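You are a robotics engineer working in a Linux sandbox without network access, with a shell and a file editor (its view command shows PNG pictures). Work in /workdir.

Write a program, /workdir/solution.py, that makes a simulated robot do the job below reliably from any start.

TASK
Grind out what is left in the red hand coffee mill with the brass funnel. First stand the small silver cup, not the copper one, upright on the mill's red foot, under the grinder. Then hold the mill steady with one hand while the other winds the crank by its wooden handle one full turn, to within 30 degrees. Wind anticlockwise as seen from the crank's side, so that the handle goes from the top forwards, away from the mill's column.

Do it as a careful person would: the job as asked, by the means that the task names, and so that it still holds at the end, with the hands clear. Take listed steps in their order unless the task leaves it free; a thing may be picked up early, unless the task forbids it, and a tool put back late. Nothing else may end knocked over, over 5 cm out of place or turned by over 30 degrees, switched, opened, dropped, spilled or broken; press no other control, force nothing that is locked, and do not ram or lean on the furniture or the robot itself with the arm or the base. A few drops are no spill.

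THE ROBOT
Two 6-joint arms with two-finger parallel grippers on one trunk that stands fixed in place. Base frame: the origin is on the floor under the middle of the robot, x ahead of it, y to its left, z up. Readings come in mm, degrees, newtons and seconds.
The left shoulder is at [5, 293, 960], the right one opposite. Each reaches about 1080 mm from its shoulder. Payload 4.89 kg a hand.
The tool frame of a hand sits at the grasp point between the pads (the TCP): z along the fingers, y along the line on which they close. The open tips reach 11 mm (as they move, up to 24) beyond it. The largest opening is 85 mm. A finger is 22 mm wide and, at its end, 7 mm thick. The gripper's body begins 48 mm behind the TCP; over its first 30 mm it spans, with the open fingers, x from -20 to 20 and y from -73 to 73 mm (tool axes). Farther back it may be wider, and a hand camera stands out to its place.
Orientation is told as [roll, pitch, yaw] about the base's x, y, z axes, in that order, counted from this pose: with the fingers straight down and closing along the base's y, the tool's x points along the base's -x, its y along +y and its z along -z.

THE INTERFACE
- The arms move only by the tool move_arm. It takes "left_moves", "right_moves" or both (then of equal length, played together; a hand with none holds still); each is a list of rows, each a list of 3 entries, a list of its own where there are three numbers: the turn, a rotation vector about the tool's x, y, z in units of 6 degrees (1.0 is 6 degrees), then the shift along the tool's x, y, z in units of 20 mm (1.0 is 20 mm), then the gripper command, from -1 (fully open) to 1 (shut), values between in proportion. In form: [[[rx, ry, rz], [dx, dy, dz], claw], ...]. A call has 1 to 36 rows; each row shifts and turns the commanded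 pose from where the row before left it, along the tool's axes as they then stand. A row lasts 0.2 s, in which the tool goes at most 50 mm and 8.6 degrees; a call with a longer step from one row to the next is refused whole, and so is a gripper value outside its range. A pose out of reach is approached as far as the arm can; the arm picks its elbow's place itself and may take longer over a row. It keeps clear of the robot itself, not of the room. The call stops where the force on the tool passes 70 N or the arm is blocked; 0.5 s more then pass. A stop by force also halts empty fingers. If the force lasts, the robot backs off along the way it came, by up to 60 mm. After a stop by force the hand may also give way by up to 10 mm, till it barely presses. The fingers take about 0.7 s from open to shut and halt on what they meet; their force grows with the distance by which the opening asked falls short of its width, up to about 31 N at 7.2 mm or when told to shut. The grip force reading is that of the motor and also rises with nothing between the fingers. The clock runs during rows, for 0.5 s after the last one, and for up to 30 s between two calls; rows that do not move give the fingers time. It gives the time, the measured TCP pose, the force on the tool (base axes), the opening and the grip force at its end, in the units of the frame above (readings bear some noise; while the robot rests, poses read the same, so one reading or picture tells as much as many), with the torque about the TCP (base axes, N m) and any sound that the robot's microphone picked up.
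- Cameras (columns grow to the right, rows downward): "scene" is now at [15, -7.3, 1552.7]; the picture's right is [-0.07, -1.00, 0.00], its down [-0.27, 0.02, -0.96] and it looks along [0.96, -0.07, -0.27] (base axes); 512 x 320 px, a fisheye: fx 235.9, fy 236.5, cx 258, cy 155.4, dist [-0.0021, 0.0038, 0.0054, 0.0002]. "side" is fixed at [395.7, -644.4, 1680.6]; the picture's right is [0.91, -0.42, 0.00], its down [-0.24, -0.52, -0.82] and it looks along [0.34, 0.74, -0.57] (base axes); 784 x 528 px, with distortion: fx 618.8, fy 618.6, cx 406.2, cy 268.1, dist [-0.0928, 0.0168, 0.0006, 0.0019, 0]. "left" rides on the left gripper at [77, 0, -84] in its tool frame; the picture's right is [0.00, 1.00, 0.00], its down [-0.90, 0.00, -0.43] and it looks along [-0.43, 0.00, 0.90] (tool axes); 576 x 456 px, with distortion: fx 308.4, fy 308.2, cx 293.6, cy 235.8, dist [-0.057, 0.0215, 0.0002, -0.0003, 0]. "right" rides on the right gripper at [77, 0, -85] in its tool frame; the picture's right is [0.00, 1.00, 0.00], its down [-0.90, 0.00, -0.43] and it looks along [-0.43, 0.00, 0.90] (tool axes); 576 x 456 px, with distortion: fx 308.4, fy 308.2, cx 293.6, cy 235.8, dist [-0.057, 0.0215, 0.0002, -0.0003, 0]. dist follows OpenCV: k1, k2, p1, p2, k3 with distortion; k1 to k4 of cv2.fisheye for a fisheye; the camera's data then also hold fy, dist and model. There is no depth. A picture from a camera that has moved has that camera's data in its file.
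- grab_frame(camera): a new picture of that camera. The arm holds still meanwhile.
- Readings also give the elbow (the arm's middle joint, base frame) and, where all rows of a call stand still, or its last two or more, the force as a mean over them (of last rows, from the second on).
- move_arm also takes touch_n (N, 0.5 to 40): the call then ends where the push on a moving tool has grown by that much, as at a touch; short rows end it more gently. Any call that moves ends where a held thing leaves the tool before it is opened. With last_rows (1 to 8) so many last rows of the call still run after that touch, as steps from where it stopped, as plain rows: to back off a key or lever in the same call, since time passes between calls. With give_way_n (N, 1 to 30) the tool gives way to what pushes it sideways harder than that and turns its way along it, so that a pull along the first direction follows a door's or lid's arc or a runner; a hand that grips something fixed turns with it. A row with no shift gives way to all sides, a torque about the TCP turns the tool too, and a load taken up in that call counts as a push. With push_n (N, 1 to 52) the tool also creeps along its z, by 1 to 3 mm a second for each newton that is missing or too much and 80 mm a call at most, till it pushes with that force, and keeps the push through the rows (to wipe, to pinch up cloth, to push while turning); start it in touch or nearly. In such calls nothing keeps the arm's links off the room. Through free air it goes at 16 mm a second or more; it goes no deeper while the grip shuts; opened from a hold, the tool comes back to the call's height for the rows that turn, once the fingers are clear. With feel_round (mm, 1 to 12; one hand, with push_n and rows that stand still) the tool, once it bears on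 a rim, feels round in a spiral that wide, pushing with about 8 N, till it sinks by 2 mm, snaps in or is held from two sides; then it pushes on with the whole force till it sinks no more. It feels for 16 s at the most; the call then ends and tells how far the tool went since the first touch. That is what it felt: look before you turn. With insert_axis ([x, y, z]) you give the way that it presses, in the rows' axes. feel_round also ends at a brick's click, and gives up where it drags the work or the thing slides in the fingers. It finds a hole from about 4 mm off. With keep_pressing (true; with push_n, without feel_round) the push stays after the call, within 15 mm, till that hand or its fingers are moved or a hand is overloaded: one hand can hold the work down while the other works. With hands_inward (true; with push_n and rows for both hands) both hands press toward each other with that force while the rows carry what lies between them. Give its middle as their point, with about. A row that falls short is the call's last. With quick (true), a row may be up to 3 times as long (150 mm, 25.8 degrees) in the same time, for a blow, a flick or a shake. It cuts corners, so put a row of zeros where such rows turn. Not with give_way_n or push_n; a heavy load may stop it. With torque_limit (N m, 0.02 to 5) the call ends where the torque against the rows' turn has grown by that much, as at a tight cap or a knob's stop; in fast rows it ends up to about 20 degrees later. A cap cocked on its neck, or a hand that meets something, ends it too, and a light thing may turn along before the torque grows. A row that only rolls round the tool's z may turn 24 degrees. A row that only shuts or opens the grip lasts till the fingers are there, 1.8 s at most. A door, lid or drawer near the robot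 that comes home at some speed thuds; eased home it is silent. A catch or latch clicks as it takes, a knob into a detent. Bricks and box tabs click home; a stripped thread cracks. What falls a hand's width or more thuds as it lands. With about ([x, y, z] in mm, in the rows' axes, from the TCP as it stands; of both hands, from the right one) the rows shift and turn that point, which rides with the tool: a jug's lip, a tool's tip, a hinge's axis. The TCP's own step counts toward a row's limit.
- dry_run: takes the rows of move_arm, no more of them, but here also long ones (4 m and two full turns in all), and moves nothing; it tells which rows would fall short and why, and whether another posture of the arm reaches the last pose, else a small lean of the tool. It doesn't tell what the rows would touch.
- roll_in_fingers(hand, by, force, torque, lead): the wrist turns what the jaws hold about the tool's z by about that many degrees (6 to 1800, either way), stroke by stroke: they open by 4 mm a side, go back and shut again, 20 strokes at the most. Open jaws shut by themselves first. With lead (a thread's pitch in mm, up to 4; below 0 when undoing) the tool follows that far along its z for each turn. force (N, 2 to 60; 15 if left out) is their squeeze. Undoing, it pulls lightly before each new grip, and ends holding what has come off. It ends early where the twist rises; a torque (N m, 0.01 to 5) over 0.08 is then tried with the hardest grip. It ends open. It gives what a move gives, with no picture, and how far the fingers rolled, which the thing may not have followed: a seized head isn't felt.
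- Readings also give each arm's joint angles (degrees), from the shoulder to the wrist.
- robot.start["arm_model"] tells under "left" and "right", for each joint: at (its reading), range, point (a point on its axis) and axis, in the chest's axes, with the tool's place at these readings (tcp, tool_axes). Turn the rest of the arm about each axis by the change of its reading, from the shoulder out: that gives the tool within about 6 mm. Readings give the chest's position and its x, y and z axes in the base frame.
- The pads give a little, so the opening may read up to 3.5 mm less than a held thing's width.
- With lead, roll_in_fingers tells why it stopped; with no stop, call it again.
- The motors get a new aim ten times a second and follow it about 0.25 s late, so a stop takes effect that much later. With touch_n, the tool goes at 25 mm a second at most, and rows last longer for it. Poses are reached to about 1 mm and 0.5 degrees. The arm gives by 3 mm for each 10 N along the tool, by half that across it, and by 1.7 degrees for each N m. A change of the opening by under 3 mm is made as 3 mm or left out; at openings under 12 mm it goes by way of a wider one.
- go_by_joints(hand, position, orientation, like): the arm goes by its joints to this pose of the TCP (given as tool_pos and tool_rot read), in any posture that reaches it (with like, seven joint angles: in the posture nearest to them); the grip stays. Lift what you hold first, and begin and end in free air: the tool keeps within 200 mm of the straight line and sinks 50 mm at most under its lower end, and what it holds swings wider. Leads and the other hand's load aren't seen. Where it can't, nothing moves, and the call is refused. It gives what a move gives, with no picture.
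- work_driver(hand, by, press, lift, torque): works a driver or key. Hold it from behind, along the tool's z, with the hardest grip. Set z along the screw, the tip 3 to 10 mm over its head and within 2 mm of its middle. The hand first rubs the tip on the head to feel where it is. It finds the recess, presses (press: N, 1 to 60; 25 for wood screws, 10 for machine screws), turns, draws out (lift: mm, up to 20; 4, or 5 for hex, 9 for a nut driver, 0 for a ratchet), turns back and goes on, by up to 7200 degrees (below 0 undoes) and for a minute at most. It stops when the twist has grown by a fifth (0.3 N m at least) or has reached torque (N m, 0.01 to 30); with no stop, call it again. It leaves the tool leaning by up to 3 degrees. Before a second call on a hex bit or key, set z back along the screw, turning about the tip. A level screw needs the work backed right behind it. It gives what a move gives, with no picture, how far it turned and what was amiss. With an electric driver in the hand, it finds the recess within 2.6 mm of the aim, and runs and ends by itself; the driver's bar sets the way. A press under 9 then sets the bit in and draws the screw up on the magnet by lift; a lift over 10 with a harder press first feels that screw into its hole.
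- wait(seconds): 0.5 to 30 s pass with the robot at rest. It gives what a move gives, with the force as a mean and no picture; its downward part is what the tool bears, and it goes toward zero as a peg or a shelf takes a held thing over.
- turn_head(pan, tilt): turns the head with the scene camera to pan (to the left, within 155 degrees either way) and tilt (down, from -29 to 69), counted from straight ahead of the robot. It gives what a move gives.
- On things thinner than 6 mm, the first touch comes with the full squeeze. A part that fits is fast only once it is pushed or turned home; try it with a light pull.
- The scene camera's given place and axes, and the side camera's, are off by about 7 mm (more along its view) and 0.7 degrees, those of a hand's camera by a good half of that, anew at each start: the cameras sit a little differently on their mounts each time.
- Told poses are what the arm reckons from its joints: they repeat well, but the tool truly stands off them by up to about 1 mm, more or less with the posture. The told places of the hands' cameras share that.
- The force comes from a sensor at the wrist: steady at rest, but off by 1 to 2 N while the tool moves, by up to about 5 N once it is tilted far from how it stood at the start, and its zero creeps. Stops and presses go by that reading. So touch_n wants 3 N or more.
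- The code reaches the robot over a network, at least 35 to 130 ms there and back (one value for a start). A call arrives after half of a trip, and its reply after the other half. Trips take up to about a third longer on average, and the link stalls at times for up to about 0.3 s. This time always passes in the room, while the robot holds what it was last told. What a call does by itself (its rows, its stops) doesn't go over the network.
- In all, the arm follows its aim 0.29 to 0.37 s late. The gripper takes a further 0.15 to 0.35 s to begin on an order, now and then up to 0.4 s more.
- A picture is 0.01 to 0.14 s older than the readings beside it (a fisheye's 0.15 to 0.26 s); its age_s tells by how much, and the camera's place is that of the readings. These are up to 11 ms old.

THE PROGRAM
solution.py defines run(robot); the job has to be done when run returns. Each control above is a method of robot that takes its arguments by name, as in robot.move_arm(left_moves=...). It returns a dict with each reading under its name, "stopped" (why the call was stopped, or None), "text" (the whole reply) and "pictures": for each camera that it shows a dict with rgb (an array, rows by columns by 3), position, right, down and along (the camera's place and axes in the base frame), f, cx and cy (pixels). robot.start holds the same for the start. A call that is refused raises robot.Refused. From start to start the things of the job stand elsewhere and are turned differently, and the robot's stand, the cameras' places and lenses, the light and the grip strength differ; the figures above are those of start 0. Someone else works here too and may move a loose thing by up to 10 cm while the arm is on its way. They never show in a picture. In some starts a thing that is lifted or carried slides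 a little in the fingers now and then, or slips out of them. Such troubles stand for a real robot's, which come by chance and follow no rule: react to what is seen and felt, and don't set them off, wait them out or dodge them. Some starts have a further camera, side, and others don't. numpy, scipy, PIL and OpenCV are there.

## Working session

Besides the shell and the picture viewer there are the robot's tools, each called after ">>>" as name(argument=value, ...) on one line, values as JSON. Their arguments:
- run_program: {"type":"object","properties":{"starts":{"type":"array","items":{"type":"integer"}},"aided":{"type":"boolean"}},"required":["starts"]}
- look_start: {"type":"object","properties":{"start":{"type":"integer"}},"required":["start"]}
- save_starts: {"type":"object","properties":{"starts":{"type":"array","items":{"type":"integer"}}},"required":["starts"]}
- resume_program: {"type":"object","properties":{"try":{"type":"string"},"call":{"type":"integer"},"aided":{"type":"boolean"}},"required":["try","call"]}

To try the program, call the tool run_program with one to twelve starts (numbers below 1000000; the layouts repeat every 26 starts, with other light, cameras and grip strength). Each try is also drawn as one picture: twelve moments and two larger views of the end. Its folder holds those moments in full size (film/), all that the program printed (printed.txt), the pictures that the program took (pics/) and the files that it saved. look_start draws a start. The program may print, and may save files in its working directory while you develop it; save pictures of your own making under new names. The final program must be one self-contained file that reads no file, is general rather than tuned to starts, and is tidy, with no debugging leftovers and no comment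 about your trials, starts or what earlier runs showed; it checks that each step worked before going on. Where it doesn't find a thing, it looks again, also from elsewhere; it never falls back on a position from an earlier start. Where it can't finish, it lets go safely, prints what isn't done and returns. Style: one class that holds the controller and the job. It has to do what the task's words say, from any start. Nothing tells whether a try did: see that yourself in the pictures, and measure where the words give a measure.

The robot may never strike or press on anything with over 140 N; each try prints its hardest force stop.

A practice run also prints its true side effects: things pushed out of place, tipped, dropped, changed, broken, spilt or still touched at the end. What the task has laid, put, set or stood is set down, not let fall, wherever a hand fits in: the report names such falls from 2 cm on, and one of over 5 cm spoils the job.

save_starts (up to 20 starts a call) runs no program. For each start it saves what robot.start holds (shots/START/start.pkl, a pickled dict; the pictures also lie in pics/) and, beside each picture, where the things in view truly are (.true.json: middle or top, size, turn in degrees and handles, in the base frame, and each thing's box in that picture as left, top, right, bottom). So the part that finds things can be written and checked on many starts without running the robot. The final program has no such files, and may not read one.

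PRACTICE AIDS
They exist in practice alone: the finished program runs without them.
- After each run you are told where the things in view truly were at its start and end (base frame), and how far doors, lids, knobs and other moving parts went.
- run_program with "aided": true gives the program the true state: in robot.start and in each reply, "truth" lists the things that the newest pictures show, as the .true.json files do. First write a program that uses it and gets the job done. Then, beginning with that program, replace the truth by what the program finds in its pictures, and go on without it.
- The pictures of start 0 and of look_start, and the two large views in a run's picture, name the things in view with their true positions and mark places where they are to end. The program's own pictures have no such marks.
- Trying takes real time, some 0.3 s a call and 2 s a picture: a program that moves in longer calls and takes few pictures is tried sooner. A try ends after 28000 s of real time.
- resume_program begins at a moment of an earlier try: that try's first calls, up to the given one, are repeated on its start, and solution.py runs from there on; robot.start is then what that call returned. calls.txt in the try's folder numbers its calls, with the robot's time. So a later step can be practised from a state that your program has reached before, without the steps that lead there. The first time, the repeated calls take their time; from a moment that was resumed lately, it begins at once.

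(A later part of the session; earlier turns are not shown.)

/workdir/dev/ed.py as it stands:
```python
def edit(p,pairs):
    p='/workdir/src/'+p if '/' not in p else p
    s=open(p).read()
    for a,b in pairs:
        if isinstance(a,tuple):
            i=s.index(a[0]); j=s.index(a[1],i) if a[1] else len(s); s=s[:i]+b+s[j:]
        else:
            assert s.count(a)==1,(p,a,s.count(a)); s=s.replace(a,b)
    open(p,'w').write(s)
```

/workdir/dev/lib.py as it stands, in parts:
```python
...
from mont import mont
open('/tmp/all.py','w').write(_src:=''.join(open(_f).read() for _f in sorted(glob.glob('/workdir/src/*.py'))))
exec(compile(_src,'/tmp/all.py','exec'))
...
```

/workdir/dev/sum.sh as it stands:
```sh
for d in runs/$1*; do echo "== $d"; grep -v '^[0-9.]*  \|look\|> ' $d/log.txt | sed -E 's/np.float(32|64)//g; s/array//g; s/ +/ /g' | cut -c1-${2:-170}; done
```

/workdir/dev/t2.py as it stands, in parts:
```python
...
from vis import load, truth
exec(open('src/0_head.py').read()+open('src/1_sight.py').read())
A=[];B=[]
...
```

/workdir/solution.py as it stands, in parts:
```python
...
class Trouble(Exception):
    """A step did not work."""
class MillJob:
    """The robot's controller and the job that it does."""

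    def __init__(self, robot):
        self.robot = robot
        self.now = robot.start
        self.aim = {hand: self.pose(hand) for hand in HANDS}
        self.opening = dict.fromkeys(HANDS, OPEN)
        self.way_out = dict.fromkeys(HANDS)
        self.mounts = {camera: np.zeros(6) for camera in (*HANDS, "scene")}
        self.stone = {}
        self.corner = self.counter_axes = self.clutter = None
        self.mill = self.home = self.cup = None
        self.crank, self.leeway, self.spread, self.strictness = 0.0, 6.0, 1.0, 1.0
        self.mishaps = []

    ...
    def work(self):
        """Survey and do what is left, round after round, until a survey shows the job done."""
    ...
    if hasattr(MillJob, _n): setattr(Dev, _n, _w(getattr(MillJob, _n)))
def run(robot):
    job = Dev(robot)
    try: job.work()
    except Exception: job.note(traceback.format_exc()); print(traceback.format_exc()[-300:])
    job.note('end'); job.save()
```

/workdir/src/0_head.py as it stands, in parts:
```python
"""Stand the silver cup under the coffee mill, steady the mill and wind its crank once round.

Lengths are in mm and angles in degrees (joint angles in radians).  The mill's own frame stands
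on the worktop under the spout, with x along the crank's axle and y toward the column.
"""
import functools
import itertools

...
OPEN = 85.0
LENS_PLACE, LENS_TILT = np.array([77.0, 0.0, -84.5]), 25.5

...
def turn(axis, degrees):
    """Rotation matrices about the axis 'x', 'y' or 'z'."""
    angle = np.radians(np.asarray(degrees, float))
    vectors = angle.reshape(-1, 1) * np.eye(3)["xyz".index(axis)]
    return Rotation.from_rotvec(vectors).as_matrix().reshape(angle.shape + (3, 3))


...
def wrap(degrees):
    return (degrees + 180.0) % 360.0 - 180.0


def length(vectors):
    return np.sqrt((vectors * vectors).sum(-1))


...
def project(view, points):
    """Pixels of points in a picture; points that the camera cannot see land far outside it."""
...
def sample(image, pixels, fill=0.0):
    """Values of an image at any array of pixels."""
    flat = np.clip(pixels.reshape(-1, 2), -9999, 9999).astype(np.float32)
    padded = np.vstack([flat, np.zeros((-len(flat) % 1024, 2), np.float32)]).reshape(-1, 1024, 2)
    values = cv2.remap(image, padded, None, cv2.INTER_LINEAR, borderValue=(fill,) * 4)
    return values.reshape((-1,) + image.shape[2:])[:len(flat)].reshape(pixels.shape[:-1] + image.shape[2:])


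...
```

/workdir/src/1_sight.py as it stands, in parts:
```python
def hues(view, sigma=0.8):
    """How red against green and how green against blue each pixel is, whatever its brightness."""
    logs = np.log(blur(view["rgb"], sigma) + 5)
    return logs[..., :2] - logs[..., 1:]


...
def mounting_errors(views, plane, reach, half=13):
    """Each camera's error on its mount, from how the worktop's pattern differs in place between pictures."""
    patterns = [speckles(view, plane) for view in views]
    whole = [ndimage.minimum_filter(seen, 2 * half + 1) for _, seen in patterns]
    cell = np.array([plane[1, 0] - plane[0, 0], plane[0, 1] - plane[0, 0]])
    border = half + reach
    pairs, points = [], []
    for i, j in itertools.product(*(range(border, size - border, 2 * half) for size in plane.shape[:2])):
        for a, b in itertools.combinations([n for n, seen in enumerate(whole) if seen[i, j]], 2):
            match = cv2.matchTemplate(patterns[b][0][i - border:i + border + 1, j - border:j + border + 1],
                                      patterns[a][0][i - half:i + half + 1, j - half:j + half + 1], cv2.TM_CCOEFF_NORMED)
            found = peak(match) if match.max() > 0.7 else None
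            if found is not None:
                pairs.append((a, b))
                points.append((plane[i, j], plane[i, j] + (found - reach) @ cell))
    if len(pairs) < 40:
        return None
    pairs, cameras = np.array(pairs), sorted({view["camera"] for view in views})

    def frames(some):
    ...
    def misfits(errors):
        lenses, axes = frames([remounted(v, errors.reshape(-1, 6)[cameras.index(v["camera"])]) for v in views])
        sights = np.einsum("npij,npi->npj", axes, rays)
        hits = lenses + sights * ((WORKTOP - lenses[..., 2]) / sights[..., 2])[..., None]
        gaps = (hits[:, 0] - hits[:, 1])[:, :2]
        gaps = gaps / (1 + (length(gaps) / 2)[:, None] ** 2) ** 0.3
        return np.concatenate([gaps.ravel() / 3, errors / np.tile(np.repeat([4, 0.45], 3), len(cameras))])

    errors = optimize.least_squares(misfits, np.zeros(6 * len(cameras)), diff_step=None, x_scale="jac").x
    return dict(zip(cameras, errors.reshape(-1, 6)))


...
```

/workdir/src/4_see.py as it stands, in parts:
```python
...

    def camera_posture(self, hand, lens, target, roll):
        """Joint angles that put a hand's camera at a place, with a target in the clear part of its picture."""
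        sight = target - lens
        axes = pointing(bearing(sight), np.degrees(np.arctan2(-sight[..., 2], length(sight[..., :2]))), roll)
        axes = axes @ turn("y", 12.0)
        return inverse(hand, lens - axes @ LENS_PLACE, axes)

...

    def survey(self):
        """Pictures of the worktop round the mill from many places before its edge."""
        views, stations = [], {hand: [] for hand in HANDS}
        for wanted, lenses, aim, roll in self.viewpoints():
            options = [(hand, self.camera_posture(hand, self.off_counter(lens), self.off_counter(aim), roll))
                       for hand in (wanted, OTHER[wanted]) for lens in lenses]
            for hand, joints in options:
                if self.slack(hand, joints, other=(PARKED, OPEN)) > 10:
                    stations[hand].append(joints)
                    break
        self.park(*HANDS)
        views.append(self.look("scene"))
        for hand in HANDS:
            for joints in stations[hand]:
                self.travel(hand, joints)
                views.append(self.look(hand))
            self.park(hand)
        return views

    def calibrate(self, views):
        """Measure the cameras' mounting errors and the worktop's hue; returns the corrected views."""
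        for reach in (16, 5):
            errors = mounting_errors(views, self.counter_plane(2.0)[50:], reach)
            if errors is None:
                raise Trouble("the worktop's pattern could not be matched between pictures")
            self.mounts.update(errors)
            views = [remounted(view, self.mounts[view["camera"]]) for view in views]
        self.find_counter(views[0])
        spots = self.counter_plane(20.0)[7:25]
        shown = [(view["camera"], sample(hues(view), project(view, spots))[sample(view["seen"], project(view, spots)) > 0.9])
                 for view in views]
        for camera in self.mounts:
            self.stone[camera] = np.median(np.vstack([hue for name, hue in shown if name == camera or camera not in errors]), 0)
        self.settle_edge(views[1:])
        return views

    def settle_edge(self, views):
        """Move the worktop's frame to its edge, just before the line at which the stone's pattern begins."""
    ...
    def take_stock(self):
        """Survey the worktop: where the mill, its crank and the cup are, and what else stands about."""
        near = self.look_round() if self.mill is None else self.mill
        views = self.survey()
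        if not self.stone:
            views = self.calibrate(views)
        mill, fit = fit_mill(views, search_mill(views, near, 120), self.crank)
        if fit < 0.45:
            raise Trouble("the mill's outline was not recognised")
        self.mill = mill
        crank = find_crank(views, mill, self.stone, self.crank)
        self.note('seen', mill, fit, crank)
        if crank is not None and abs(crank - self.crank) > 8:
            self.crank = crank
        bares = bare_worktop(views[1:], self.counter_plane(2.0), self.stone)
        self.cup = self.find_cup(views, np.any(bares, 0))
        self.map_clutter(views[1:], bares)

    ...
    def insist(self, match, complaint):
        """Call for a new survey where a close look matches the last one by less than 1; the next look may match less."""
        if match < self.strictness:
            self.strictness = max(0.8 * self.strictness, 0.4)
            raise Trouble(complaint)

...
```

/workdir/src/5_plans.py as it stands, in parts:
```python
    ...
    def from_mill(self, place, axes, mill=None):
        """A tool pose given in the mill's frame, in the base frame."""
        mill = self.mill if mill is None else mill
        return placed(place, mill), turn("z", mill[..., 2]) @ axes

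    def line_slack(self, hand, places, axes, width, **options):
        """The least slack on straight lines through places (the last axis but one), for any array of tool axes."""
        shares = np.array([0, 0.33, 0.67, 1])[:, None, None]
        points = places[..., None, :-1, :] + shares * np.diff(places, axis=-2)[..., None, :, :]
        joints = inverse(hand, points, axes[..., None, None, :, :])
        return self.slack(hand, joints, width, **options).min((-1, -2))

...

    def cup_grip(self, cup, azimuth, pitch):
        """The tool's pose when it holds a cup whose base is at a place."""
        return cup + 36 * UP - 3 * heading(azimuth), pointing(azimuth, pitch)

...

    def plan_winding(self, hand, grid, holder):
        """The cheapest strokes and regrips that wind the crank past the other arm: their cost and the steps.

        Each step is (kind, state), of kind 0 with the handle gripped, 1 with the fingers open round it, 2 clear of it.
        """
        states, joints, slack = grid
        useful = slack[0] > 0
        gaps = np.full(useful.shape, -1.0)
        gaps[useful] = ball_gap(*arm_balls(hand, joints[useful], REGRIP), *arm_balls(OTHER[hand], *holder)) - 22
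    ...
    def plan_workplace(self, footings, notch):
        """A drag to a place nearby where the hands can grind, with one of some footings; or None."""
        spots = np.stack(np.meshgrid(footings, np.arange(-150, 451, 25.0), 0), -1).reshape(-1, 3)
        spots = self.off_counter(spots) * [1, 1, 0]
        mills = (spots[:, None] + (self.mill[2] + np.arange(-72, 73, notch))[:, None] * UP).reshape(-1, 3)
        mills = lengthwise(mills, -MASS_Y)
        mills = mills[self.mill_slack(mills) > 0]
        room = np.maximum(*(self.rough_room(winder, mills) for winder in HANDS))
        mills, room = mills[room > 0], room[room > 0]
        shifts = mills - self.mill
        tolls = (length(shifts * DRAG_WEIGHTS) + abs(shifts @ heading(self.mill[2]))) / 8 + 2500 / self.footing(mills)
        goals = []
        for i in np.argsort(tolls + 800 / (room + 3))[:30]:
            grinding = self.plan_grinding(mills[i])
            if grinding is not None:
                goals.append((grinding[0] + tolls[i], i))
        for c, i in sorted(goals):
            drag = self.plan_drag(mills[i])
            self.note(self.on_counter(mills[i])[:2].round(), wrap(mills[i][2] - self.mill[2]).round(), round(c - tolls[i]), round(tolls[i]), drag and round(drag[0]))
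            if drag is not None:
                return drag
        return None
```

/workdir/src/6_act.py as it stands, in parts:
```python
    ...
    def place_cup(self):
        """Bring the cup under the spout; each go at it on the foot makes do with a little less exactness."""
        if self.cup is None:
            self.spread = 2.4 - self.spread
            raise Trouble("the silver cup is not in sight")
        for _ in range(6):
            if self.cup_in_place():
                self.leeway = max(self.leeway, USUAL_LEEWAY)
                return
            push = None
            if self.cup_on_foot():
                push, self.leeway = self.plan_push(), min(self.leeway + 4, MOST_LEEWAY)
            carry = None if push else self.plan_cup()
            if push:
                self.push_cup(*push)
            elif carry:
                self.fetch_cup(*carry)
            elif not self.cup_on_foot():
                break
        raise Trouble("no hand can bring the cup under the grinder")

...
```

>>> run_program(starts=[63,64,65,66,68,69,70,71,72,73,74,75])

```text
start 63: the program ran to its end; ended at 280 s after 139 calls; force stops 0; side effects: none; picture: runs/031_start63/film.png
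truly, at the start (base frame, mm): grounds cup middle [843.0, 51.0, 945.0], turned -8.0 degrees; coffee mill foot top [720.0, -266.0, 929.0], turned -176.0 degrees; coffee mill middle [720.0, -274.0, 1053.0], turned -176.0 degrees; coffee mill crank middle [621.0, -274.0, 1129.0], turned to -0.0 degrees (shut 0.0, open 360.0)
truly, at the end (base frame, mm): grounds cup middle [721.0, -267.0, 959.0], turned -6.0 degrees; coffee mill foot top [720.0, -266.0, 929.0], turned -176.0 degrees; coffee mill middle [721.0, -274.0, 1053.0], turned -176.0 degrees; coffee mill crank middle [621.0, -274.0, 1129.0], turned to 359.6 degrees (shut 0.0, open 360.0)
truly, parts that move: coffee mill crank turns from 0 (shut) to 360 (open) degrees: -0 at the start, -0 to 359.6 on the way, 359.6 at the end; fizz button slides from 0 (shut) to 2 (open) mm: -0 at the start, -0 to -0 on the way, -0 at the end; soda maker head slides from 0 (shut) to 41 (open) mm: 0.7 at the start, 0.7 to 0.7 on the way, 0.7 at the end; ice maker lid turns from 0 (shut) to 92 (open) degrees: -0 at the start, -0 to -0 on the way, -0 at the end; ice maker power button slides from 0 (shut) to 2 (open) mm: -0 at the start, -0 to -0 on the way, -0 at the end; frother button slides from 0 (shut) to 2 (open) mm: -0 at the start, -0 to -0 on the way, -0 at the end; tea cabinet top drawer slides from 0 (shut) to 420 (open) mm: 0 at the start, 0 to 0 on the way, 0 at the end; canister vent button slides from 0 (shut) to 2 (open) mm: -0 at the start, -0 to -0 on the way, -0 at the end

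start 64: the program ran to its end; ended at 262 s after 135 calls; force stops 0; side effects: none; picture: runs/031_start64/film.png
truly, at the start (base frame, mm): grounds cup middle [698.0, 244.0, 945.0], turned 152.0 degrees; coffee mill foot top [763.0, -95.0, 929.0], turned 180.0 degrees; coffee mill middle [763.0, -103.0, 1053.0], turned 180.0 degrees; coffee mill crank middle [664.0, -95.0, 1129.0], turned to -0.0 degrees (shut 0.0, open 360.0)
truly, at the end (base frame, mm): grounds cup middle [765.0, -96.0, 959.0], turned 85.0 degrees; coffee mill foot top [763.0, -95.0, 929.0], turned 180.0 degrees; coffee mill middle [763.0, -103.0, 1053.0], turned 180.0 degrees; coffee mill crank middle [664.0, -94.0, 1129.0], turned to 360.8 degrees (shut 0.0, open 360.0)
truly, parts that move: coffee mill crank turns from 0 (shut) to 360 (open) degrees: -0 at the start, -0.2 to 360.8 on the way, 360.8 at the end; brewer lid turns from 0 (shut) to 95 (open) degrees: -0 at the start, -0 to -0 on the way, -0 at the end; brew button slides from 0 (shut) to 2 (open) mm: -0 at the start, -0 to -0 on the way, -0 at the end; fizz button slides from 0 (shut) to 2 (open) mm: -0 at the start, -0 to -0 on the way, -0 at the end; soda maker head slides from 0 (shut) to 41 (open) mm: 0.7 at the start, 0.7 to 0.7 on the way, 0.7 at the end; ice maker lid turns from 0 (shut) to 92 (open) degrees: -0 at the start, -0 to -0 on the way, -0 at the end; ice maker power button slides from 0 (shut) to 2 (open) mm: -0 at the start, -0 to -0 on the way, -0 at the end; frother button slides from 0 (shut) to 2 (open) mm: -0 at the start, -0 to -0 on the way, -0 at the end

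start 65: the program ran to its end; ended at 262 s after 138 calls; force stops 0; side effects: none; picture: runs/031_start65/film.png
truly, at the start (base frame, mm): grounds cup middle [799.0, 233.0, 945.0], turned -46.0 degrees; coffee mill foot top [830.0, -68.0, 929.0], turned -123.0 degrees; coffee mill middle [836.0, -72.0, 1053.0], turned -123.0 degrees; coffee mill crank middle [776.0, -152.0, 1129.0], turned to -0.0 degrees (shut 0.0, open 360.0)
truly, at the end (base frame, mm): grounds cup middle [831.0, -68.0, 959.0], turned -45.0 degrees; coffee mill foot top [830.0, -68.0, 929.0], turned -123.0 degrees; coffee mill middle [836.0, -72.0, 1053.0], turned -123.0 degrees; coffee mill crank middle [776.0, -152.0, 1129.0], turned to 359.9 degrees (shut 0.0, open 360.0)
truly, parts that move: coffee mill crank turns from 0 (shut) to 360 (open) degrees: -0 at the start, -0.1 to 359.9 on the way, 359.9 at the end; brewer lid turns from 0 (shut) to 95 (open) degrees: -0 at the start, -0 to -0 on the way, -0 at the end; fizz button slides from 0 (shut) to 2 (open) mm: -0 at the start, -0 to -0 on the way, -0 at the end; soda maker head slides from 0 (shut) to 41 (open) mm: 0.7 at the start, 0.7 to 0.7 on the way, 0.7 at the end; ice maker lid turns from 0 (shut) to 92 (open) degrees: -0 at the start, -0 to -0 on the way, -0 at the end; ice maker power button slides from 0 (shut) to 2 (open) mm: -0 at the start, -0 to -0 on the way, -0 at the end; frother button slides from 0 (shut) to 2 (open) mm: -0 at the start, -0 to -0 on the way, -0 at the end; pod cabinet drawer slides from 0 (shut) to 420 (open) mm: 0 at the start, 0 to 0 on the way, 0 at the end

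start 66: the program ran to its end; ended at 259 s after 135 calls; force stops 0; side effects: none; picture: runs/031_start66/film.png
truly, at the start (base frame, mm): grounds cup middle [926.0, 95.0, 945.0], turned 81.0 degrees; coffee mill foot top [836.0, -61.0, 929.0], turned -102.0 degrees; coffee mill middle [843.0, -63.0, 1053.0], turned -102.0 degrees; coffee mill crank middle [815.0, -158.0, 1129.0], turned to -0.0 degrees (shut 0.0, open 360.0)
truly, at the end (base frame, mm): grounds cup middle [837.0, -61.0, 959.0], turned 81.0 degrees; coffee mill foot top [836.0, -61.0, 929.0], turned -102.0 degrees; coffee mill middle [843.0, -63.0, 1053.0], turned -102.0 degrees; coffee mill crank middle [816.0, -159.0, 1129.0], turned to 359.1 degrees (shut 0.0, open 360.0)
truly, parts that move: coffee mill crank turns from 0 (shut) to 360 (open) degrees: -0 at the start, -0 to 359.1 on the way, 359.1 at the end; brewer lid turns from 0 (shut) to 95 (open) degrees: -0 at the start, -0 to -0 on the way, -0 at the end; brew button slides from 0 (shut) to 2 (open) mm: -0 at the start, -0 to -0 on the way, -0 at the end; fizz button slides from 0 (shut) to 2 (open) mm: -0 at the start, -0 to -0 on the way, -0 at the end; soda maker head slides from 0 (shut) to 41 (open) mm: 0.7 at the start, 0.7 to 0.7 on the way, 0.7 at the end; ice maker lid turns from 0 (shut) to 92 (open) degrees: -0 at the start, -0 to -0 on the way, -0 at the end; ice maker power button slides from 0 (shut) to 2 (open) mm: -0 at the start, -0 to -0 on the way, -0 at the end; frother button slides from 0 (shut) to 2 (open) mm: -0 at the start, -0 to -0 on the way, -0 at the end

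start 68: the program ran to its end; ended at 250 s after 133 calls; force stops 0; side effects: none; picture: runs/031_start68/film.png
truly, at the start (base frame, mm): grounds cup middle [816.0, 245.0, 945.0], turned -135.0 degrees; coffee mill foot top [886.0, -139.0, 929.0], turned -129.0 degrees; coffee mill middle [892.0, -144.0, 1053.0], turned -129.0 degrees; coffee mill crank middle [823.0, -216.0, 1129.0], turned to -0.0 degrees (shut 0.0, open 360.0)
truly, at the end (base frame, mm): grounds cup middle [888.0, -141.0, 959.0], turned -135.0 degrees; coffee mill foot top [886.0, -139.0, 929.0], turned -129.0 degrees; coffee mill middle [892.0, -144.0, 1053.0], turned -129.0 degrees; coffee mill crank middle [824.0, -217.0, 1129.0], turned to 358.7 degrees (shut 0.0, open 360.0)
truly, parts that move: coffee mill crank turns from 0 (shut) to 360 (open) degrees: -0 at the start, -1.3 to 358.7 on the way, 358.7 at the end; brewer lid turns from 0 (shut) to 95 (open) degrees: -0 at the start, -0 to -0 on the way, -0 at the end; fizz button slides from 0 (shut) to 2 (open) mm: -0 at the start, -0 to -0 on the way, -0 at the end; soda maker head slides from 0 (shut) to 41 (open) mm: 0.7 at the start, 0.7 to 0.7 on the way, 0.7 at the end; ice maker lid turns from 0 (shut) to 92 (open) degrees: -0 at the start, -0 to -0 on the way, -0 at the end; ice maker power button slides from 0 (shut) to 2 (open) mm: -0 at the start, -0 to -0 on the way, -0 at the end; frother button slides from 0 (shut) to 2 (open) mm: -0 at the start, -0 to -0 on the way, -0 at the end; pod cabinet drawer slides from 0 (shut) to 420 (open) mm: 0 at the start, 0 to 0 on the way, 0 at the end

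start 69: the program ran to its end; ended at 264 s after 134 calls; force stops 0; side effects: none; picture: runs/031_start69/film.png
truly, at the start (base frame, mm): grounds cup middle [780.0, 295.0, 945.0], turned 2.0 degrees; coffee mill foot top [797.0, 9.0, 929.0], turned -177.0 degrees; coffee mill middle [797.0, 1.0, 1053.0], turned -177.0 degrees; coffee mill crank middle [698.0, 4.0, 1129.0], turned to -0.0 degrees (shut 0.0, open 360.0)
truly, at the end (base frame, mm): grounds cup middle [796.0, 6.0, 959.0], turned -45.0 degrees; coffee mill foot top [796.0, 9.0, 929.0], turned -177.0 degrees; coffee mill middle [796.0, 1.0, 1053.0], turned -177.0 degrees; coffee mill crank middle [696.0, 3.0, 1129.0], turned to 359.6 degrees (shut 0.0, open 360.0)
truly, parts that move: coffee mill crank turns from 0 (shut) to 360 (open) degrees: -0 at the start, -0.1 to 359.6 on the way, 359.6 at the end; brewer lid turns from 0 (shut) to 95 (open) degrees: -0 at the start, -0 to -0 on the way, -0 at the end; microwave time dial turns from 0 (shut) to 330 (open) degrees: -0 at the start, -0 to -0 on the way, -0 at the end; brew button slides from 0 (shut) to 2 (open) mm: -0 at the start, -0 to -0 on the way, -0 at the end; soda maker head slides from 0 (shut) to 41 (open) mm: 0.7 at the start, 0.7 to 0.7 on the way, 0.7 at the end; fizz button slides from 0 (shut) to 2 (open) mm: -0 at the start, -0 to -0 on the way, -0 at the end; frother button slides from 0 (shut) to 2 (open) mm: -0 at the start, -0 to -0 on the way, -0 at the end; pod cabinet drawer slides from 0 (shut) to 420 (open) mm: 0 at the start, 0 to 0 on the way, 0 at the end

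start 70: the program ran to its end; ended at 255 s after 130 calls; force stops 0; side effects: none; picture: runs/031_start70/film.png
truly, at the start (base frame, mm): grounds cup middle [904.0, 47.0, 945.0], turned -25.0 degrees; coffee mill foot top [847.0, -146.0, 929.0], turned -146.0 degrees; coffee mill middle [851.0, -152.0, 1053.0], turned -146.0 degrees; coffee mill crank middle [765.0, -202.0, 1129.0], turned to -0.0 degrees (shut 0.0, open 360.0)
truly, at the end (base frame, mm): grounds cup middle [850.0, -144.0, 959.0], turned -33.0 degrees; coffee mill foot top [847.0, -146.0, 929.0], turned -146.0 degrees; coffee mill middle [851.0, -152.0, 1053.0], turned -146.0 degrees; coffee mill crank middle [765.0, -202.0, 1129.0], turned to 360.1 degrees (shut 0.0, open 360.0)
truly, parts that move: coffee mill crank turns from 0 (shut) to 360 (open) degrees: -0 at the start, -0 to 360.1 on the way, 360.1 at the end; brewer lid turns from 0 (shut) to 95 (open) degrees: -0 at the start, -0 to -0 on the way, -0 at the end; fizz button slides from 0 (shut) to 2 (open) mm: -0 at the start, -0 to -0 on the way, -0 at the end; soda maker head slides from 0 (shut) to 41 (open) mm: 0.7 at the start, 0.7 to 0.7 on the way, 0.7 at the end; ice maker lid turns from 0 (shut) to 92 (open) degrees: -0 at the start, -0 to -0 on the way, -0 at the end; ice maker power button slides from 0 (shut) to 2 (open) mm: -0 at the start, -0 to -0 on the way, -0 at the end; frother button slides from 0 (shut) to 2 (open) mm: -0 at the start, -0 to -0 on the way, -0 at the end; tea cabinet top drawer slides from 0 (shut) to 420 (open) mm: 0 at the start, 0 to 0 on the way, 0 at the end

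start 71: the program ran to its end; ended at 261 s after 135 calls; force stops 0; side effects: none; picture: runs/031_start71/film.png
truly, at the start (base frame, mm): grounds cup middle [795.0, -50.0, 945.0], turned 170.0 degrees; coffee mill foot top [954.0, -51.0, 929.0], turned 179.0 degrees; coffee mill middle [954.0, -59.0, 1053.0], turned 179.0 degrees; coffee mill crank middle [855.0, -50.0, 1129.0], turned to -0.0 degrees (shut 0.0, open 360.0)
truly, at the end (base frame, mm): grounds cup middle [955.0, -52.0, 959.0], turned 168.0 degrees; coffee mill foot top [954.0, -51.0, 929.0], turned 179.0 degrees; coffee mill middle [954.0, -59.0, 1053.0], turned 179.0 degrees; coffee mill crank middle [855.0, -50.0, 1129.0], turned to 359.7 degrees (shut 0.0, open 360.0)
truly, parts that move: coffee mill crank turns from 0 (shut) to 360 (open) degrees: -0 at the start, -0.1 to 359.7 on the way, 359.7 at the end; brewer lid turns from 0 (shut) to 95 (open) degrees: -0 at the start, -0 to -0 on the way, -0 at the end; fizz button slides from 0 (shut) to 2 (open) mm: -0 at the start, -0 to -0 on the way, -0 at the end; soda maker head slides from 0 (shut) to 41 (open) mm: 0.7 at the start, 0.7 to 0.7 on the way, 0.7 at the end; ice maker lid turns from 0 (shut) to 92 (open) degrees: -0 at the start, -0 to -0 on the way, -0 at the end; ice maker power button slides from 0 (shut) to 2 (open) mm: -0 at the start, -0 to -0 on the way, -0 at the end; tea cabinet top drawer slides from 0 (shut) to 420 (open) mm: 0 at the start, 0 to 0 on the way, 0 at the end; frother button slides from 0 (shut) to 2 (open) mm: -0 at the start, -0 to -0 on the way, -0 at the end

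start 72: the program ran to its end; ended at 275 s after 148 calls; force stops 0; side effects: none; picture: runs/031_start72/film.png
truly, at the start (base frame, mm): grounds cup middle [715.0, 279.0, 945.0], turned -53.0 degrees; coffee mill foot top [880.0, -13.0, 929.0], turned -119.0 degrees; coffee mill middle [887.0, -17.0, 1053.0], turned -119.0 degrees; coffee mill crank middle [832.0, -100.0, 1129.0], turned to -0.0 degrees (shut 0.0, open 360.0)
truly, at the end (base frame, mm): grounds cup middle [881.0, -16.0, 959.0], turned -60.0 degrees; coffee mill foot top [880.0, -14.0, 929.0], turned -119.0 degrees; coffee mill middle [887.0, -17.0, 1053.0], turned -119.0 degrees; coffee mill crank middle [833.0, -101.0, 1129.0], turned to 359.3 degrees (shut 0.0, open 360.0)
truly, parts that move: coffee mill crank turns from 0 (shut) to 360 (open) degrees: -0 at the start, -0.7 to 359.3 on the way, 359.3 at the end; brewer lid turns from 0 (shut) to 95 (open) degrees: -0 at the start, -0 to -0 on the way, -0 at the end; fizz button slides from 0 (shut) to 2 (open) mm: -0 at the start, -0 to -0 on the way, -0 at the end; soda maker head slides from 0 (shut) to 41 (open) mm: 0.7 at the start, 0.7 to 0.7 on the way, 0.7 at the end; ice maker lid turns from 0 (shut) to 92 (open) degrees: -0 at the start, -0 to -0 on the way, -0 at the end; frother button slides from 0 (shut) to 2 (open) mm: -0 at the start, -0 to -0 on the way, -0 at the end; pod cabinet drawer slides from 0 (shut) to 420 (open) mm: 0 at the start, 0 to 0 on the way, 0 at the end; tea cabinet top drawer slides from 0 (shut) to 420 (open) mm: 0 at the start, 0 to 0 on the way, 0 at the end

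start 73: the program ran to its end; ended at 258 s after 135 calls; force stops 0; side effects: none; picture: runs/031_start73/film.png
truly, at the start (base frame, mm): grounds cup middle [871.0, 248.0, 945.0], turned -21.0 degrees; coffee mill foot top [801.0, -132.0, 929.0], turned -144.0 degrees; coffee mill middle [805.0, -138.0, 1053.0], turned -144.0 degrees; coffee mill crank middle [720.0, -190.0, 1129.0], turned to -0.0 degrees (shut 0.0, open 360.0)
truly, at the end (base frame, mm): grounds cup middle [801.0, -133.0, 959.0], turned -30.0 degrees; coffee mill foot top [801.0, -132.0, 929.0], turned -144.0 degrees; coffee mill middle [805.0, -138.0, 1053.0], turned -144.0 degrees; coffee mill crank middle [720.0, -190.0, 1129.0], turned to 360.0 degrees (shut 0.0, open 360.0)
truly, parts that move: coffee mill crank turns from 0 (shut) to 360 (open) degrees: -0 at the start, -0 to 360 on the way, 360 at the end; brewer lid turns from 0 (shut) to 95 (open) degrees: -0 at the start, -0 to -0 on the way, -0 at the end; fizz button slides from 0 (shut) to 2 (open) mm: -0 at the start, -0 to -0 on the way, -0 at the end; soda maker head slides from 0 (shut) to 41 (open) mm: 0.7 at the start, 0.7 to 0.7 on the way, 0.7 at the end; ice maker lid turns from 0 (shut) to 92 (open) degrees: -0 at the start, -0 to -0 on the way, -0 at the end; ice maker power button slides from 0 (shut) to 2 (open) mm: -0 at the start, -0 to -0 on the way, -0 at the end; frother button slides from 0 (shut) to 2 (open) mm: -0 at the start, -0 to -0 on the way, -0 at the end; pod cabinet drawer slides from 0 (shut) to 420 (open) mm: 0 at the start, 0 to 0 on the way, 0 at the end

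start 74: the program ran to its end; ended at 268 s after 136 calls; force stops 0; side effects: none; picture: runs/031_start74/film.png
truly, at the start (base frame, mm): grounds cup middle [673.0, 337.0, 945.0], turned -130.0 degrees; coffee mill foot top [752.0, -122.0, 929.0], turned -171.0 degrees; coffee mill middle [753.0, -130.0, 1053.0], turned -171.0 degrees; coffee mill crank middle [654.0, -138.0, 1129.0], turned to -0.0 degrees (shut 0.0, open 360.0)
truly, at the end (base frame, mm): grounds cup middle [751.0, -123.0, 959.0], turned 154.0 degrees; coffee mill foot top [751.0, -122.0, 929.0], turned -171.0 degrees; coffee mill middle [752.0, -130.0, 1053.0], turned -171.0 degrees; coffee mill crank middle [653.0, -138.0, 1129.0], turned to 360.6 degrees (shut 0.0, open 360.0)
truly, parts that move: coffee mill crank turns from 0 (shut) to 360 (open) degrees: -0 at the start, -0 to 360.6 on the way, 360.6 at the end; brewer lid turns from 0 (shut) to 95 (open) degrees: -0 at the start, -0 to -0 on the way, -0 at the end; fizz button slides from 0 (shut) to 2 (open) mm: -0 at the start, -0 to -0 on the way, -0 at the end; soda maker head slides from 0 (shut) to 41 (open) mm: 0.7 at the start, 0.7 to 0.7 on the way, 0.7 at the end; ice maker lid turns from 0 (shut) to 92 (open) degrees: -0 at the start, -0 to -0 on the way, -0 at the end; ice maker power button slides from 0 (shut) to 2 (open) mm: -0 at the start, -0 to -0 on the way, -0 at the end; frother button slides from 0 (shut) to 2 (open) mm: -0 at the start, -0 to -0 on the way, -0 at the end; pod cabinet drawer slides from 0 (shut) to 420 (open) mm: 0 at the start, 0 to 0 on the way, 0 at the end

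start 75: the program ran to its end; ended at 267 s after 130 calls; force stops 0; side effects: none; picture: runs/031_start75/film.png
truly, at the start (base frame, mm): grounds cup middle [707.0, 364.0, 945.0], turned -159.0 degrees; coffee mill foot top [792.0, -12.0, 929.0], turned 136.0 degrees; coffee mill middle [787.0, -17.0, 1053.0], turned 136.0 degrees; coffee mill crank middle [721.0, 58.0, 1129.0], turned to -0.0 degrees (shut 0.0, open 360.0)
truly, at the end (base frame, mm): grounds cup middle [794.0, -13.0, 959.0], turned 139.0 degrees; coffee mill foot top [792.0, -12.0, 929.0], turned 136.0 degrees; coffee mill middle [787.0, -18.0, 1053.0], turned 136.0 degrees; coffee mill crank middle [721.0, 57.0, 1129.0], turned to 360.1 degrees (shut 0.0, open 360.0)
truly, parts that move: coffee mill crank turns from 0 (shut) to 360 (open) degrees: -0 at the start, -0 to 360.1 on the way, 360.1 at the end; brewer lid turns from 0 (shut) to 95 (open) degrees: -0 at the start, -0 to -0 on the way, -0 at the end; fizz button slides from 0 (shut) to 2 (open) mm: -0 at the start, -0 to -0 on the way, -0 at the end; soda maker head slides from 0 (shut) to 41 (open) mm: 0.7 at the start, 0.7 to 0.7 on the way, 0.7 at the end; ice maker lid turns from 0 (shut) to 92 (open) degrees: -0 at the start, -0 to -0 on the way, -0 at the end; ice maker power button slides from 0 (shut) to 2 (open) mm: -0 at the start, -0 to -0 on the way, -0 at the end; frother button slides from 0 (shut) to 2 (open) mm: -0 at the start, -0 to -0 on the way, -0 at the end; pod cabinet drawer slides from 0 (shut) to 420 (open) mm: 0 at the start, 0 to 0 on the way, 0 at the end
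```

```bash
cd /workdir; cp -r src dev/src_031; cat > /tmp/e1.py <<'EOF'
exec(open('dev/ed.py').read())
edit('5_plans.py',[("for c, i in sorted(goals):","for _, i in sorted(goals):"),("round(c - tolls[i]), ","")])
EOF
python /tmp/e1.py
cat > dev/build.py <<'EOF'
import glob,re,ast,collections
s=''.join(open(f).read() for f in sorted(glob.glob('/workdir/src/*.py')))
s=re.sub(r'(?m)^\s*self\.note\(.*\n','',s)
s+='\n\ndef run(robot):\n    MillJob(robot).work()\n'
open('/workdir/solution.py','w').write(s)
t=ast.parse(s)
used=collections.Counter([n.id for n in ast.walk(t) if isinstance(n,ast.Name) and isinstance(n.ctx,ast.Load)]+[n.attr for n in ast.walk(t) if isinstance(n,ast.Attribute) and isinstance(n.ctx,ast.Load)])
for n in t.body:
    if isinstance(n,ast.Assign):
        for m in ast.walk(n):
            if isinstance(m,ast.Name) and isinstance(m.ctx,ast.Store) and not used[m.id]: print('unused const',m.id)
    if isinstance(n,(ast.Import,ast.ImportFrom)):
        for a in n.names:
            if not used[a.asname or a.name]: print('unused import',a.name)
for f in ast.walk(t):
    if isinstance(f,ast.FunctionDef):
        if not used[f.name] and f.name not in('run','__init__'): print('unused def',f.name)
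        loads={m.id for m in ast.walk(f) if isinstance(m,ast.Name) and isinstance(m.ctx,ast.Load)}
        for v in {m.id for m in ast.walk(f) if isinstance(m,ast.Name) and isinstance(m.ctx,ast.Store)}|{a.arg for a in f.args.args}:
            if v not in loads and v not in('_',): print('unused local',f.name,v)
for i,l in enumerate(s.split('\n'),1):
    if len(l)>120: print(i,len(l),l)
print(s.count('\n'),'lines')
EOF
python dev/build.py; sh dev/sum.sh 031 130 | grep -v "seen\|stock\|on foot" | head -90
```

```text
unused const LENS_TILT
unused local camera_posture self
unused local cup_grip self
unused local plan_winding self
390 121                                       patterns[a][0][i - half:i + half + 1, j - half:j + half + 1], cv2.TM_CCOEFF_NORMED)
482 122                 moves = [((project(view, points + shift) - pixels) * normals).sum(1) for shift in (*np.eye(3)[:2], swing)]
542 121     """For each picture, where on a plane of 2 mm cells it shows the worktop, with the pattern that another one shows."""
563 123     images = {name: cv2.resize(view[name], None, fx=0.5, fy=0.5, interpolation=cv2.INTER_AREA) for name in ("rgb", "seen")}
668 121     return [(np.array(place, float), axes @ turn("z", roll), *rest) for place, axes, *rest in found for roll in (0, 180)]
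870 122         """Set up the worktop's frame at its edge before the mill, from a head picture; returns the mill's rough place."""
935 125         shown = [(view["camera"], sample(hues(view), project(view, spots))[sample(view["seen"], project(view, spots)) > 0.9])
938 128             self.stone[camera] = np.median(np.vstack([hue for name, hue in shown if name == camera or camera not in errors]), 0)
1013 121         """Call for a new survey where a close look matches the last one by less than 1; the next look may match less."""
1033 124         self.insist(min(fit / 0.35, 16 / (length((pose - self.mill) * [1, 1, 1.4]) + 1e-3)), "the mill is not where it was")
1079 127         """Where the cup's base is at states (x, y, azimuth): just over the worktop, or lift higher than that over the foot."""
1238 123             room = min(self.line_slack(hand, *self.from_mill(way, axes, end), opening, mill=end, **shared) for end in ends)
1317 124         """Carry the cup along its way, well over the foot's edge; if it catches all the same, take it clear of the foot."""
1465 124         return self.home is None or length((self.mill - self.home)[:2]) < 20 and abs(wrap(self.mill[2] - self.home[2])) < 12
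1504 lines
== runs/031_start63
54.7 ('right', 45.0, (-40.0), (-40.0), ([ 683.7, -237.1, 929. ]))
76.0 cup 0.41376197 0.41376197 [-3.5 5.2 61. ]
108.7 cup 0.46423075 0.46423075 [-1.5 1.6 61. ]
121.9 cup 0.37251318 0.37251318 [ 1. -1.4 61. ]
121.9 83 left hold [-35. -43. 272.] az135 p55 w6 | * 0-60(psi-150 b0) 60-180(psi-150 b30) 180-300(psi150 b30) 300-360(psi150 b0) *
136.9 mill [ 2.4 -2.7 -1.1] 0.75
151.7 mill [ 3.6 -0.5 -3.2] 0.76
279.6 end
== runs/031_start64
52.2 ('left', 45.0, (30.0), (-40.0), ([728.4, -66.2, 929. ]))
68.9 cup 0.35726905 0.35726905 [ 0.3 2. 61. ]
99.4 cup 0.34910834 0.34910834 [-1.7 0.2 61. ]
113.1 cup 0.40560994 0.40560994 [-1.2 -0.2 61. ]
113.1 88 left hold [-36. -42. 273.] az135 p65 w6 | * 0-60(psi-150 b0) 60-180(psi-150 b30) 180-240(psi150 b30) 240-360(psi135 b15) 
124.8 mill [ 0.6 -0.8 0.2] 0.79
139.7 mill [ 2.8 -0.4 -1.8] 0.83
261.5 end
== runs/031_start65
52.3 ('left', 45.0, (-30.0), (-30.0), ([798.5, -49.2, 929. ]))
68.6 cup 0.34574413 0.34574413 [-1.5 4.4 61. ]
98.1 cup 0.3614271 0.3614271 [-1.1 0.1 61. ]
111.1 cup 0.33312184 0.33312184 [-2.1 2.2 61. ]
111.1 110 left hold [-45. -32. 272.] az120 p55 w6 | * 0-75(psi-180 b-30) 75-165(psi60 b-30) 165-240(psi0 b-30) 240-300(psi-30 b-45
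121.0 mill [ 2.6 -0.6 0.6] 0.77
133.8 mill [ 1.4 -1.1 0.3] 0.89
262.2 end
== runs/031_start66
50.8 ('left', 45.0, (-10.0), (-10.0), ([800. , -55.1, 929. ]))
69.0 cup 0.35677946 0.35677946 [-1.1 2.1 61. ]
95.8 cup 0.39280322 0.39280322 [ 5.3 -0.5 61. ]
108.6 cup 0.25057587 0.25057587 [ 4.9 -1. 61. ]
108.6 108 left hold [-45. -32. 272.] az120 p55 w6 | * 0-75(psi0 b60) 75-150(psi-90 b60) 150-225(psi-165 b60) 225-300(psi150 b60) 3
118.6 mill [3.1 0.2 0.8] 0.74
129.1 mill [0.1 1.3 0.4] 0.88
259.0 end
== runs/031_start68
49.8 ('left', 45.0, (-40.0), (-40.0), ([ 859.2, -117. , 929. ]))
66.8 cup 0.38358808 0.38358808 [ 0.9 2.2 61. ]
99.0 cup 0.3996804 0.3996804 [ 4.8 -3.7 61. ]
111.6 cup 0.30045015 0.30045015 [ 3.1 -7.3 61. ]
111.6 104 left hold [-51. -20. 271.] az105 p45 w6 | * 0-90(psi165 b-30) 90-165(psi45 b-30) 165-255(psi-15 b-30) 255-360(psi-30 b-1
118.7 mill [ 2.7 -3.2 0.2] 0.76
129.6 mill [0.3 2.7 0.8] 0.74
249.8 end
== runs/031_start69
53.1 ('left', 45.0, (-30.0), (-80.0), ([791.9, 44. , 929. ]))
69.8 cup 0.4515196 0.4515196 [ 0.2 2.5 61. ]
99.1 cup 0.41202298 0.41202298 [ 0.8 -3.5 61. ]
112.3 cup 0.37736377 0.37736377 [ 1.1 -7.3 61. ]
112.3 89 right hold [ 0. 83. 168.] az-90 p65 w60 | * 0-105(psi-30 b60) 105-195(psi-150 b60) 195-300(psi150 b30) 300-360(psi150 b0)
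124.2 mill [-3.7 0.9 -0.4] 0.73
138.0 mill [ 1.2 0.5 -0.3] 0.85
263.8 end
== runs/031_start70
53.3 ('left', 45.0, (-40.0), (-50.0), ([ 825.5, -117.2, 929. ]))
70.8 cup 0.37173852 0.37173852 [ 0.1 1.7 61. ]
97.8 cup 0.3731079 0.3731079 [ 1.3 -0.6 61. ]
111.4 cup 0.35680732 0.35680732 [ 2. -0.3 61. ]
111.4 86 left hold [ 55. -5. 272.] az90 p55 w6 | * 0-120(psi-135 b15) 120-240(psi-180 b30) 240-360(psi135 b15) *
120.1 mill [ 2.3 -3. 0.7] 0.75
136.5 mill [ 2.6 0.8 -0.8] 0.85
255.4 end
== runs/031_start71
54.8 ('left', 45.0, (-70.0), (-70.0), ([938. , -9.4, 929. ]))
72.5 cup 0.38428745 0.38428745 [ 2.4 3.8 61. ]
96.2 cup 0.41471925 0.41471925 [ 2. -3. 61.]
113.4 cup 0.4050838 0.4050838 [ 2.4 0.8 61. ]
113.4 103 left hold [ 43. 34. 271.] az135 p45 w6 | * 0-60(psi-150 b0) 60-180(psi-150 b30) 180-240(psi150 b30) 240-360(psi150 b15) 
124.0 mill [ 0.3 -3.4 1.8] 0.93
138.9 mill [ 3.8 1.2 -0.9] 0.83
261.5 end
== runs/031_start72
51.8 ('left', 45.0, (-30.0), (-30.0), ([848.9, 3.7, 929. ]))
68.1 cup 0.42641583 0.42641583 [ 2.2 2.1 61. ]
98.5 cup 0.3986393 0.3986393 [ 1.5 -3.7 61. ]
111.7 cup 0.3111437 0.3111437 [ 3.5 -2.4 61. ]
111.7 132 left hold [-52. -19. 272.] az105 p55 w6 | * 0-45(psi45 b60) 45-105(psi-30 b60) 105-150(psi-90 b60) 150-195(psi-135 b75) 
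119.2 mill [ 2.7 -1.7 0.9] 0.74
131.3 mill [ 1.3 2.5 -0.1] 0.9
275.2 end
== runs/031_start73
51.8 ('left', 45.0, (-40.0), (-50.0), ([ 777.6, -104.3, 929. ]))
70.3 cup 0.4554329 0.4554329 [ 1.6 4.9 61. ]
104.3 cup 0.38711324 0.38711324 [ 0.6 -2. 61. ]
117.8 cup 0.39786887 0.39786887 [-0.8 -1.6 61. ]
117.8 82 left hold [ 45. -32. 272.] az60 p55 w6 | * 0-120(psi-135 b15) 120-240(psi-180 b30) 240-360(psi135 b15) *
126.5 mill [ 1.2 -2.7 -0.6] 0.75
142.4 mill [ 2.1 1.7 -1.1] 0.82
257.7 end
```

```bash
cd /workdir; cat > /tmp/e1.py <<'EOF'
exec(open('dev/ed.py').read())
edit('0_head.py',[("LENS_PLACE, LENS_TILT = np.array([77.0, 0.0, -84.5]), 25.5","LENS_PLACE = np.array([77.0, 0.0, -84.5])"),
('''once round.

Lengths''','''once round.

The job goes in rounds.  Each begins with a survey by the head's and the hands' cameras, which finds
the mill, its crank and the cup and maps what else stands about; then what is left to do is planned
and done.  Where the hands cannot work at the mill as it stands, it is slid aside and later back.

Lengths''')])
edit('1_sight.py',[("""            match = cv2.matchTemplate(patterns[b][0][i - border:i + border + 1, j - border:j + border + 1],
                                      patterns[a][0][i - half:i + half + 1, j - half:j + half + 1], cv2.TM_CCOEFF_NORMED)
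""","""            patch = patterns[a][0][i - half:i + half + 1, j - half:j + half + 1]
            window = patterns[b][0][i - border:i + border + 1, j - border:j + border + 1]
            match = cv2.matchTemplate(window, patch, cv2.TM_CCOEFF_NORMED)
"""),
("""                moves = [((project(view, points + shift) - pixels) * normals).sum(1) for shift in (*np.eye(3)[:2], swing)]
""","""                moves = [((project(view, points + shift) - pixels) * normals).sum(1)
                         for shift in (*np.eye(3)[:2], swing)]
"""),
("For each picture, where on a plane of 2 mm cells it shows the worktop, with the pattern that another one shows.","For each picture, where on a plane of 2 mm cells it shows the worktop's pattern as another one does."),
("""    images = {name: cv2.resize(view[name], None, fx=0.5, fy=0.5, interpolation=cv2.INTER_AREA) for name in ("rgb", "seen")}
    return dict(view, **images, f=view["f"] / 2, fy=view["fy"] / 2, cx=view["cx"] / 2 - 0.25, cy=view["cy"] / 2 - 0.25)
""","""    rgb, seen = (cv2.resize(view[name], None, fx=0.5, fy=0.5, interpolation=cv2.INTER_AREA) for name in ("rgb", "seen"))
    lens = dict(f=view["f"] / 2, fy=view["fy"] / 2, cx=view["cx"] / 2 - 0.25, cy=view["cy"] / 2 - 0.25)
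    return dict(view, rgb=rgb, seen=seen, **lens)
"""),
(", diff_step=None, x_scale",", x_scale")])
edit('2_plan.py',[("""    return [(np.array(place, float), axes @ turn("z", roll), *rest) for place, axes, *rest in found for roll in (0, 180)]
""","""    return [(np.array(place, float), axes @ turn("z", roll), *rest)
            for place, axes, *rest in found for roll in (0, 180)]
""")])
edit('4_see.py',[("Set up the worktop's frame at its edge before the mill, from a head picture; returns the mill's rough place.","Set up the worktop's frame at its edge from a head picture; returns the mill's rough place, or None."),
("    def camera_posture(self, hand,","    @staticmethod\n    def camera_posture(hand,"),
(("""        shown = [(view["camera"], sample""","        self.settle_edge("),"""        shown = [sample(hues(view), project(view, spots))[sample(view["seen"], project(view, spots)) > 0.9]
                 for view in views]
        for camera in self.mounts:
            own = [hue for view, hue in zip(views, shown) if view["camera"] == camera]
            self.stone[camera] = np.median(np.vstack(own or shown), 0)
"""),
("""                raise Trouble("the worktop's pattern could not be matched between pictures")""","""                self.look_elsewhere("the worktop's pattern could not be matched between pictures")"""),
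("""            raise Trouble("the mill's outline was not recognised")""","""            self.look_elsewhere("the mill's outline was not recognised")"""),
("""    def survey(self):
""","""    def look_elsewhere(self, complaint):
        \"\"\"Call for a new survey from other places.\"\"\"
        self.spread = 1.4 if self.spread == 1 else 1.0
        raise Trouble(complaint)

    def survey(self):
"""),
("Call for a new survey where a close look matches the last one by less than 1; the next look may match less.","Call for a new survey if a close look bears out the last one too poorly; each time, ask less of the next."),
("""        self.insist(min(fit / 0.35, 16 / (length((pose - self.mill) * [1, 1, 1.4]) + 1e-3)), "the mill is not where it was")
""","""        shift = length((pose - self.mill) * [1, 1, 1.4])
        self.insist(min(fit / 0.35, 16 / max(shift, 1)), "the mill is not where it was")
""")])
edit('5_plans.py',[("Where the cup's base is at states (x, y, azimuth): just over the worktop, or lift higher than that over the foot.","Where the cup's base is at states (x, y, azimuth): just over the worktop, and over the foot by lift more."),
("    def cup_grip(self, cup,","    @staticmethod\n    def cup_grip(cup,"),
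("    def plan_winding(self, hand,","    @staticmethod\n    def plan_winding(hand,"),
("""            room = min(self.line_slack(hand, *self.from_mill(way, axes, end), opening, mill=end, **shared) for end in ends)
""","""            room = min(self.line_slack(hand, *self.from_mill(way, axes, end), opening, mill=end, **shared)
                       for end in ends)
""")])
edit('6_act.py',[("Carry the cup along its way, well over the foot's edge; if it catches all the same, take it clear of the foot.","Carry the cup along its way, well over the foot's edge; if it catches, take it back clear of the foot."),
("""            self.spread = 2.4 - self.spread
            raise Trouble("the silver cup is not in sight")""","""            self.look_elsewhere("the silver cup is not in sight")"""),
("""        return self.home is None or length((self.mill - self.home)[:2]) < 20 and abs(wrap(self.mill[2] - self.home[2])) < 12
""","""        if self.home is None:
            return True
        return length((self.mill - self.home)[:2]) < 20 and abs(wrap(self.mill[2] - self.home[2])) < 12
""")])
EOF
python /tmp/e1.py; python dev/build.py; python -W error -c "import solution"; grep -n "note\|debug\|trial\|start" solution.py | grep -v "start, \|start)\|start\[\|start +\|start =\|- start\|start -\|start:" | head -20; sed -n '/^class Trouble/,/def pose/p' solution.py; tail -50 solution.py
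```

```text
1524 lines
695:        self.now = robot.start
774:        """Feel the way through some places with open fingers, and note it for going back."""
1081:        """Where the fingertips start and end to push the cup from a place on the foot to under the spout."""
class Trouble(Exception):
    """A step did not work."""


class MillJob:
    """The robot's controller and the job that it does."""

    def __init__(self, robot):
        self.robot = robot
        self.now = robot.start
        self.aim = {hand: self.pose(hand) for hand in HANDS}
        self.opening = dict.fromkeys(HANDS, OPEN)
        self.way_out = dict.fromkeys(HANDS)
        self.mounts = {camera: np.zeros(6) for camera in (*HANDS, "scene")}
        self.stone = {}
        self.corner = self.counter_axes = self.clutter = None
        self.mill = self.home = self.cup = None
        self.crank, self.leeway, self.spread, self.strictness = 0.0, 6.0, 1.0, 1.0
        self.mishaps = []

    # ---- Readings and moves

    def pose(self, hand):
        self.release(holder)

    # ---- The job

    def wound(self):
        return abs(self.crank - 360) < 15

    def at_home(self):
        if self.home is None:
            return True
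        return length((self.mill - self.home)[:2]) < 20 and abs(wrap(self.mill[2] - self.home[2])) < 12

    def left_to_do(self):
        steps = {"the silver cup does not stand under the grinder": self.cup_in_place(),
                 "the crank has not been wound one full turn": self.wound(),
                 "the mill is not back in its place": self.at_home()}
        return [text for text, done in steps.items() if not done]

    def next_steps(self, giving_up):
        """Do as much of the job as can be done on the strength of one survey."""
        if not giving_up:
            self.place_cup()
        if not (giving_up or self.wound()):
            plan = self.plan_grinding(self.mill)
            if plan is None:
                self.drag_mill(self.plan_workplace((55, 75, 100, 135, 185), 12) or self.plan_workplace((27, 35, 45), 4))
            else:
                self.grind(plan)
        elif not self.at_home():
            self.drag_mill(self.plan_drag(self.home))

    def work(self):
        """Survey and do what is left, round after round, until a survey shows the job done."""
        for count in range(ROUNDS + ROUNDS_TO_TIDY):
            try:
                self.take_stock()
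                if not self.left_to_do() or count >= ROUNDS and self.at_home():
                    break
                self.next_steps(count >= ROUNDS)
            except (Trouble, self.robot.Refused) as trouble:
                print("Trouble:", trouble)
                self.mishaps += [(hand, self.pose(hand)[1][:, 2]) for hand in HANDS if self.way_out[hand]]
                for hand in HANDS:
                    self.release(hand)
        for text in self.left_to_do():
            print("Not done:", text)


def run(robot):
    MillJob(robot).work()
```

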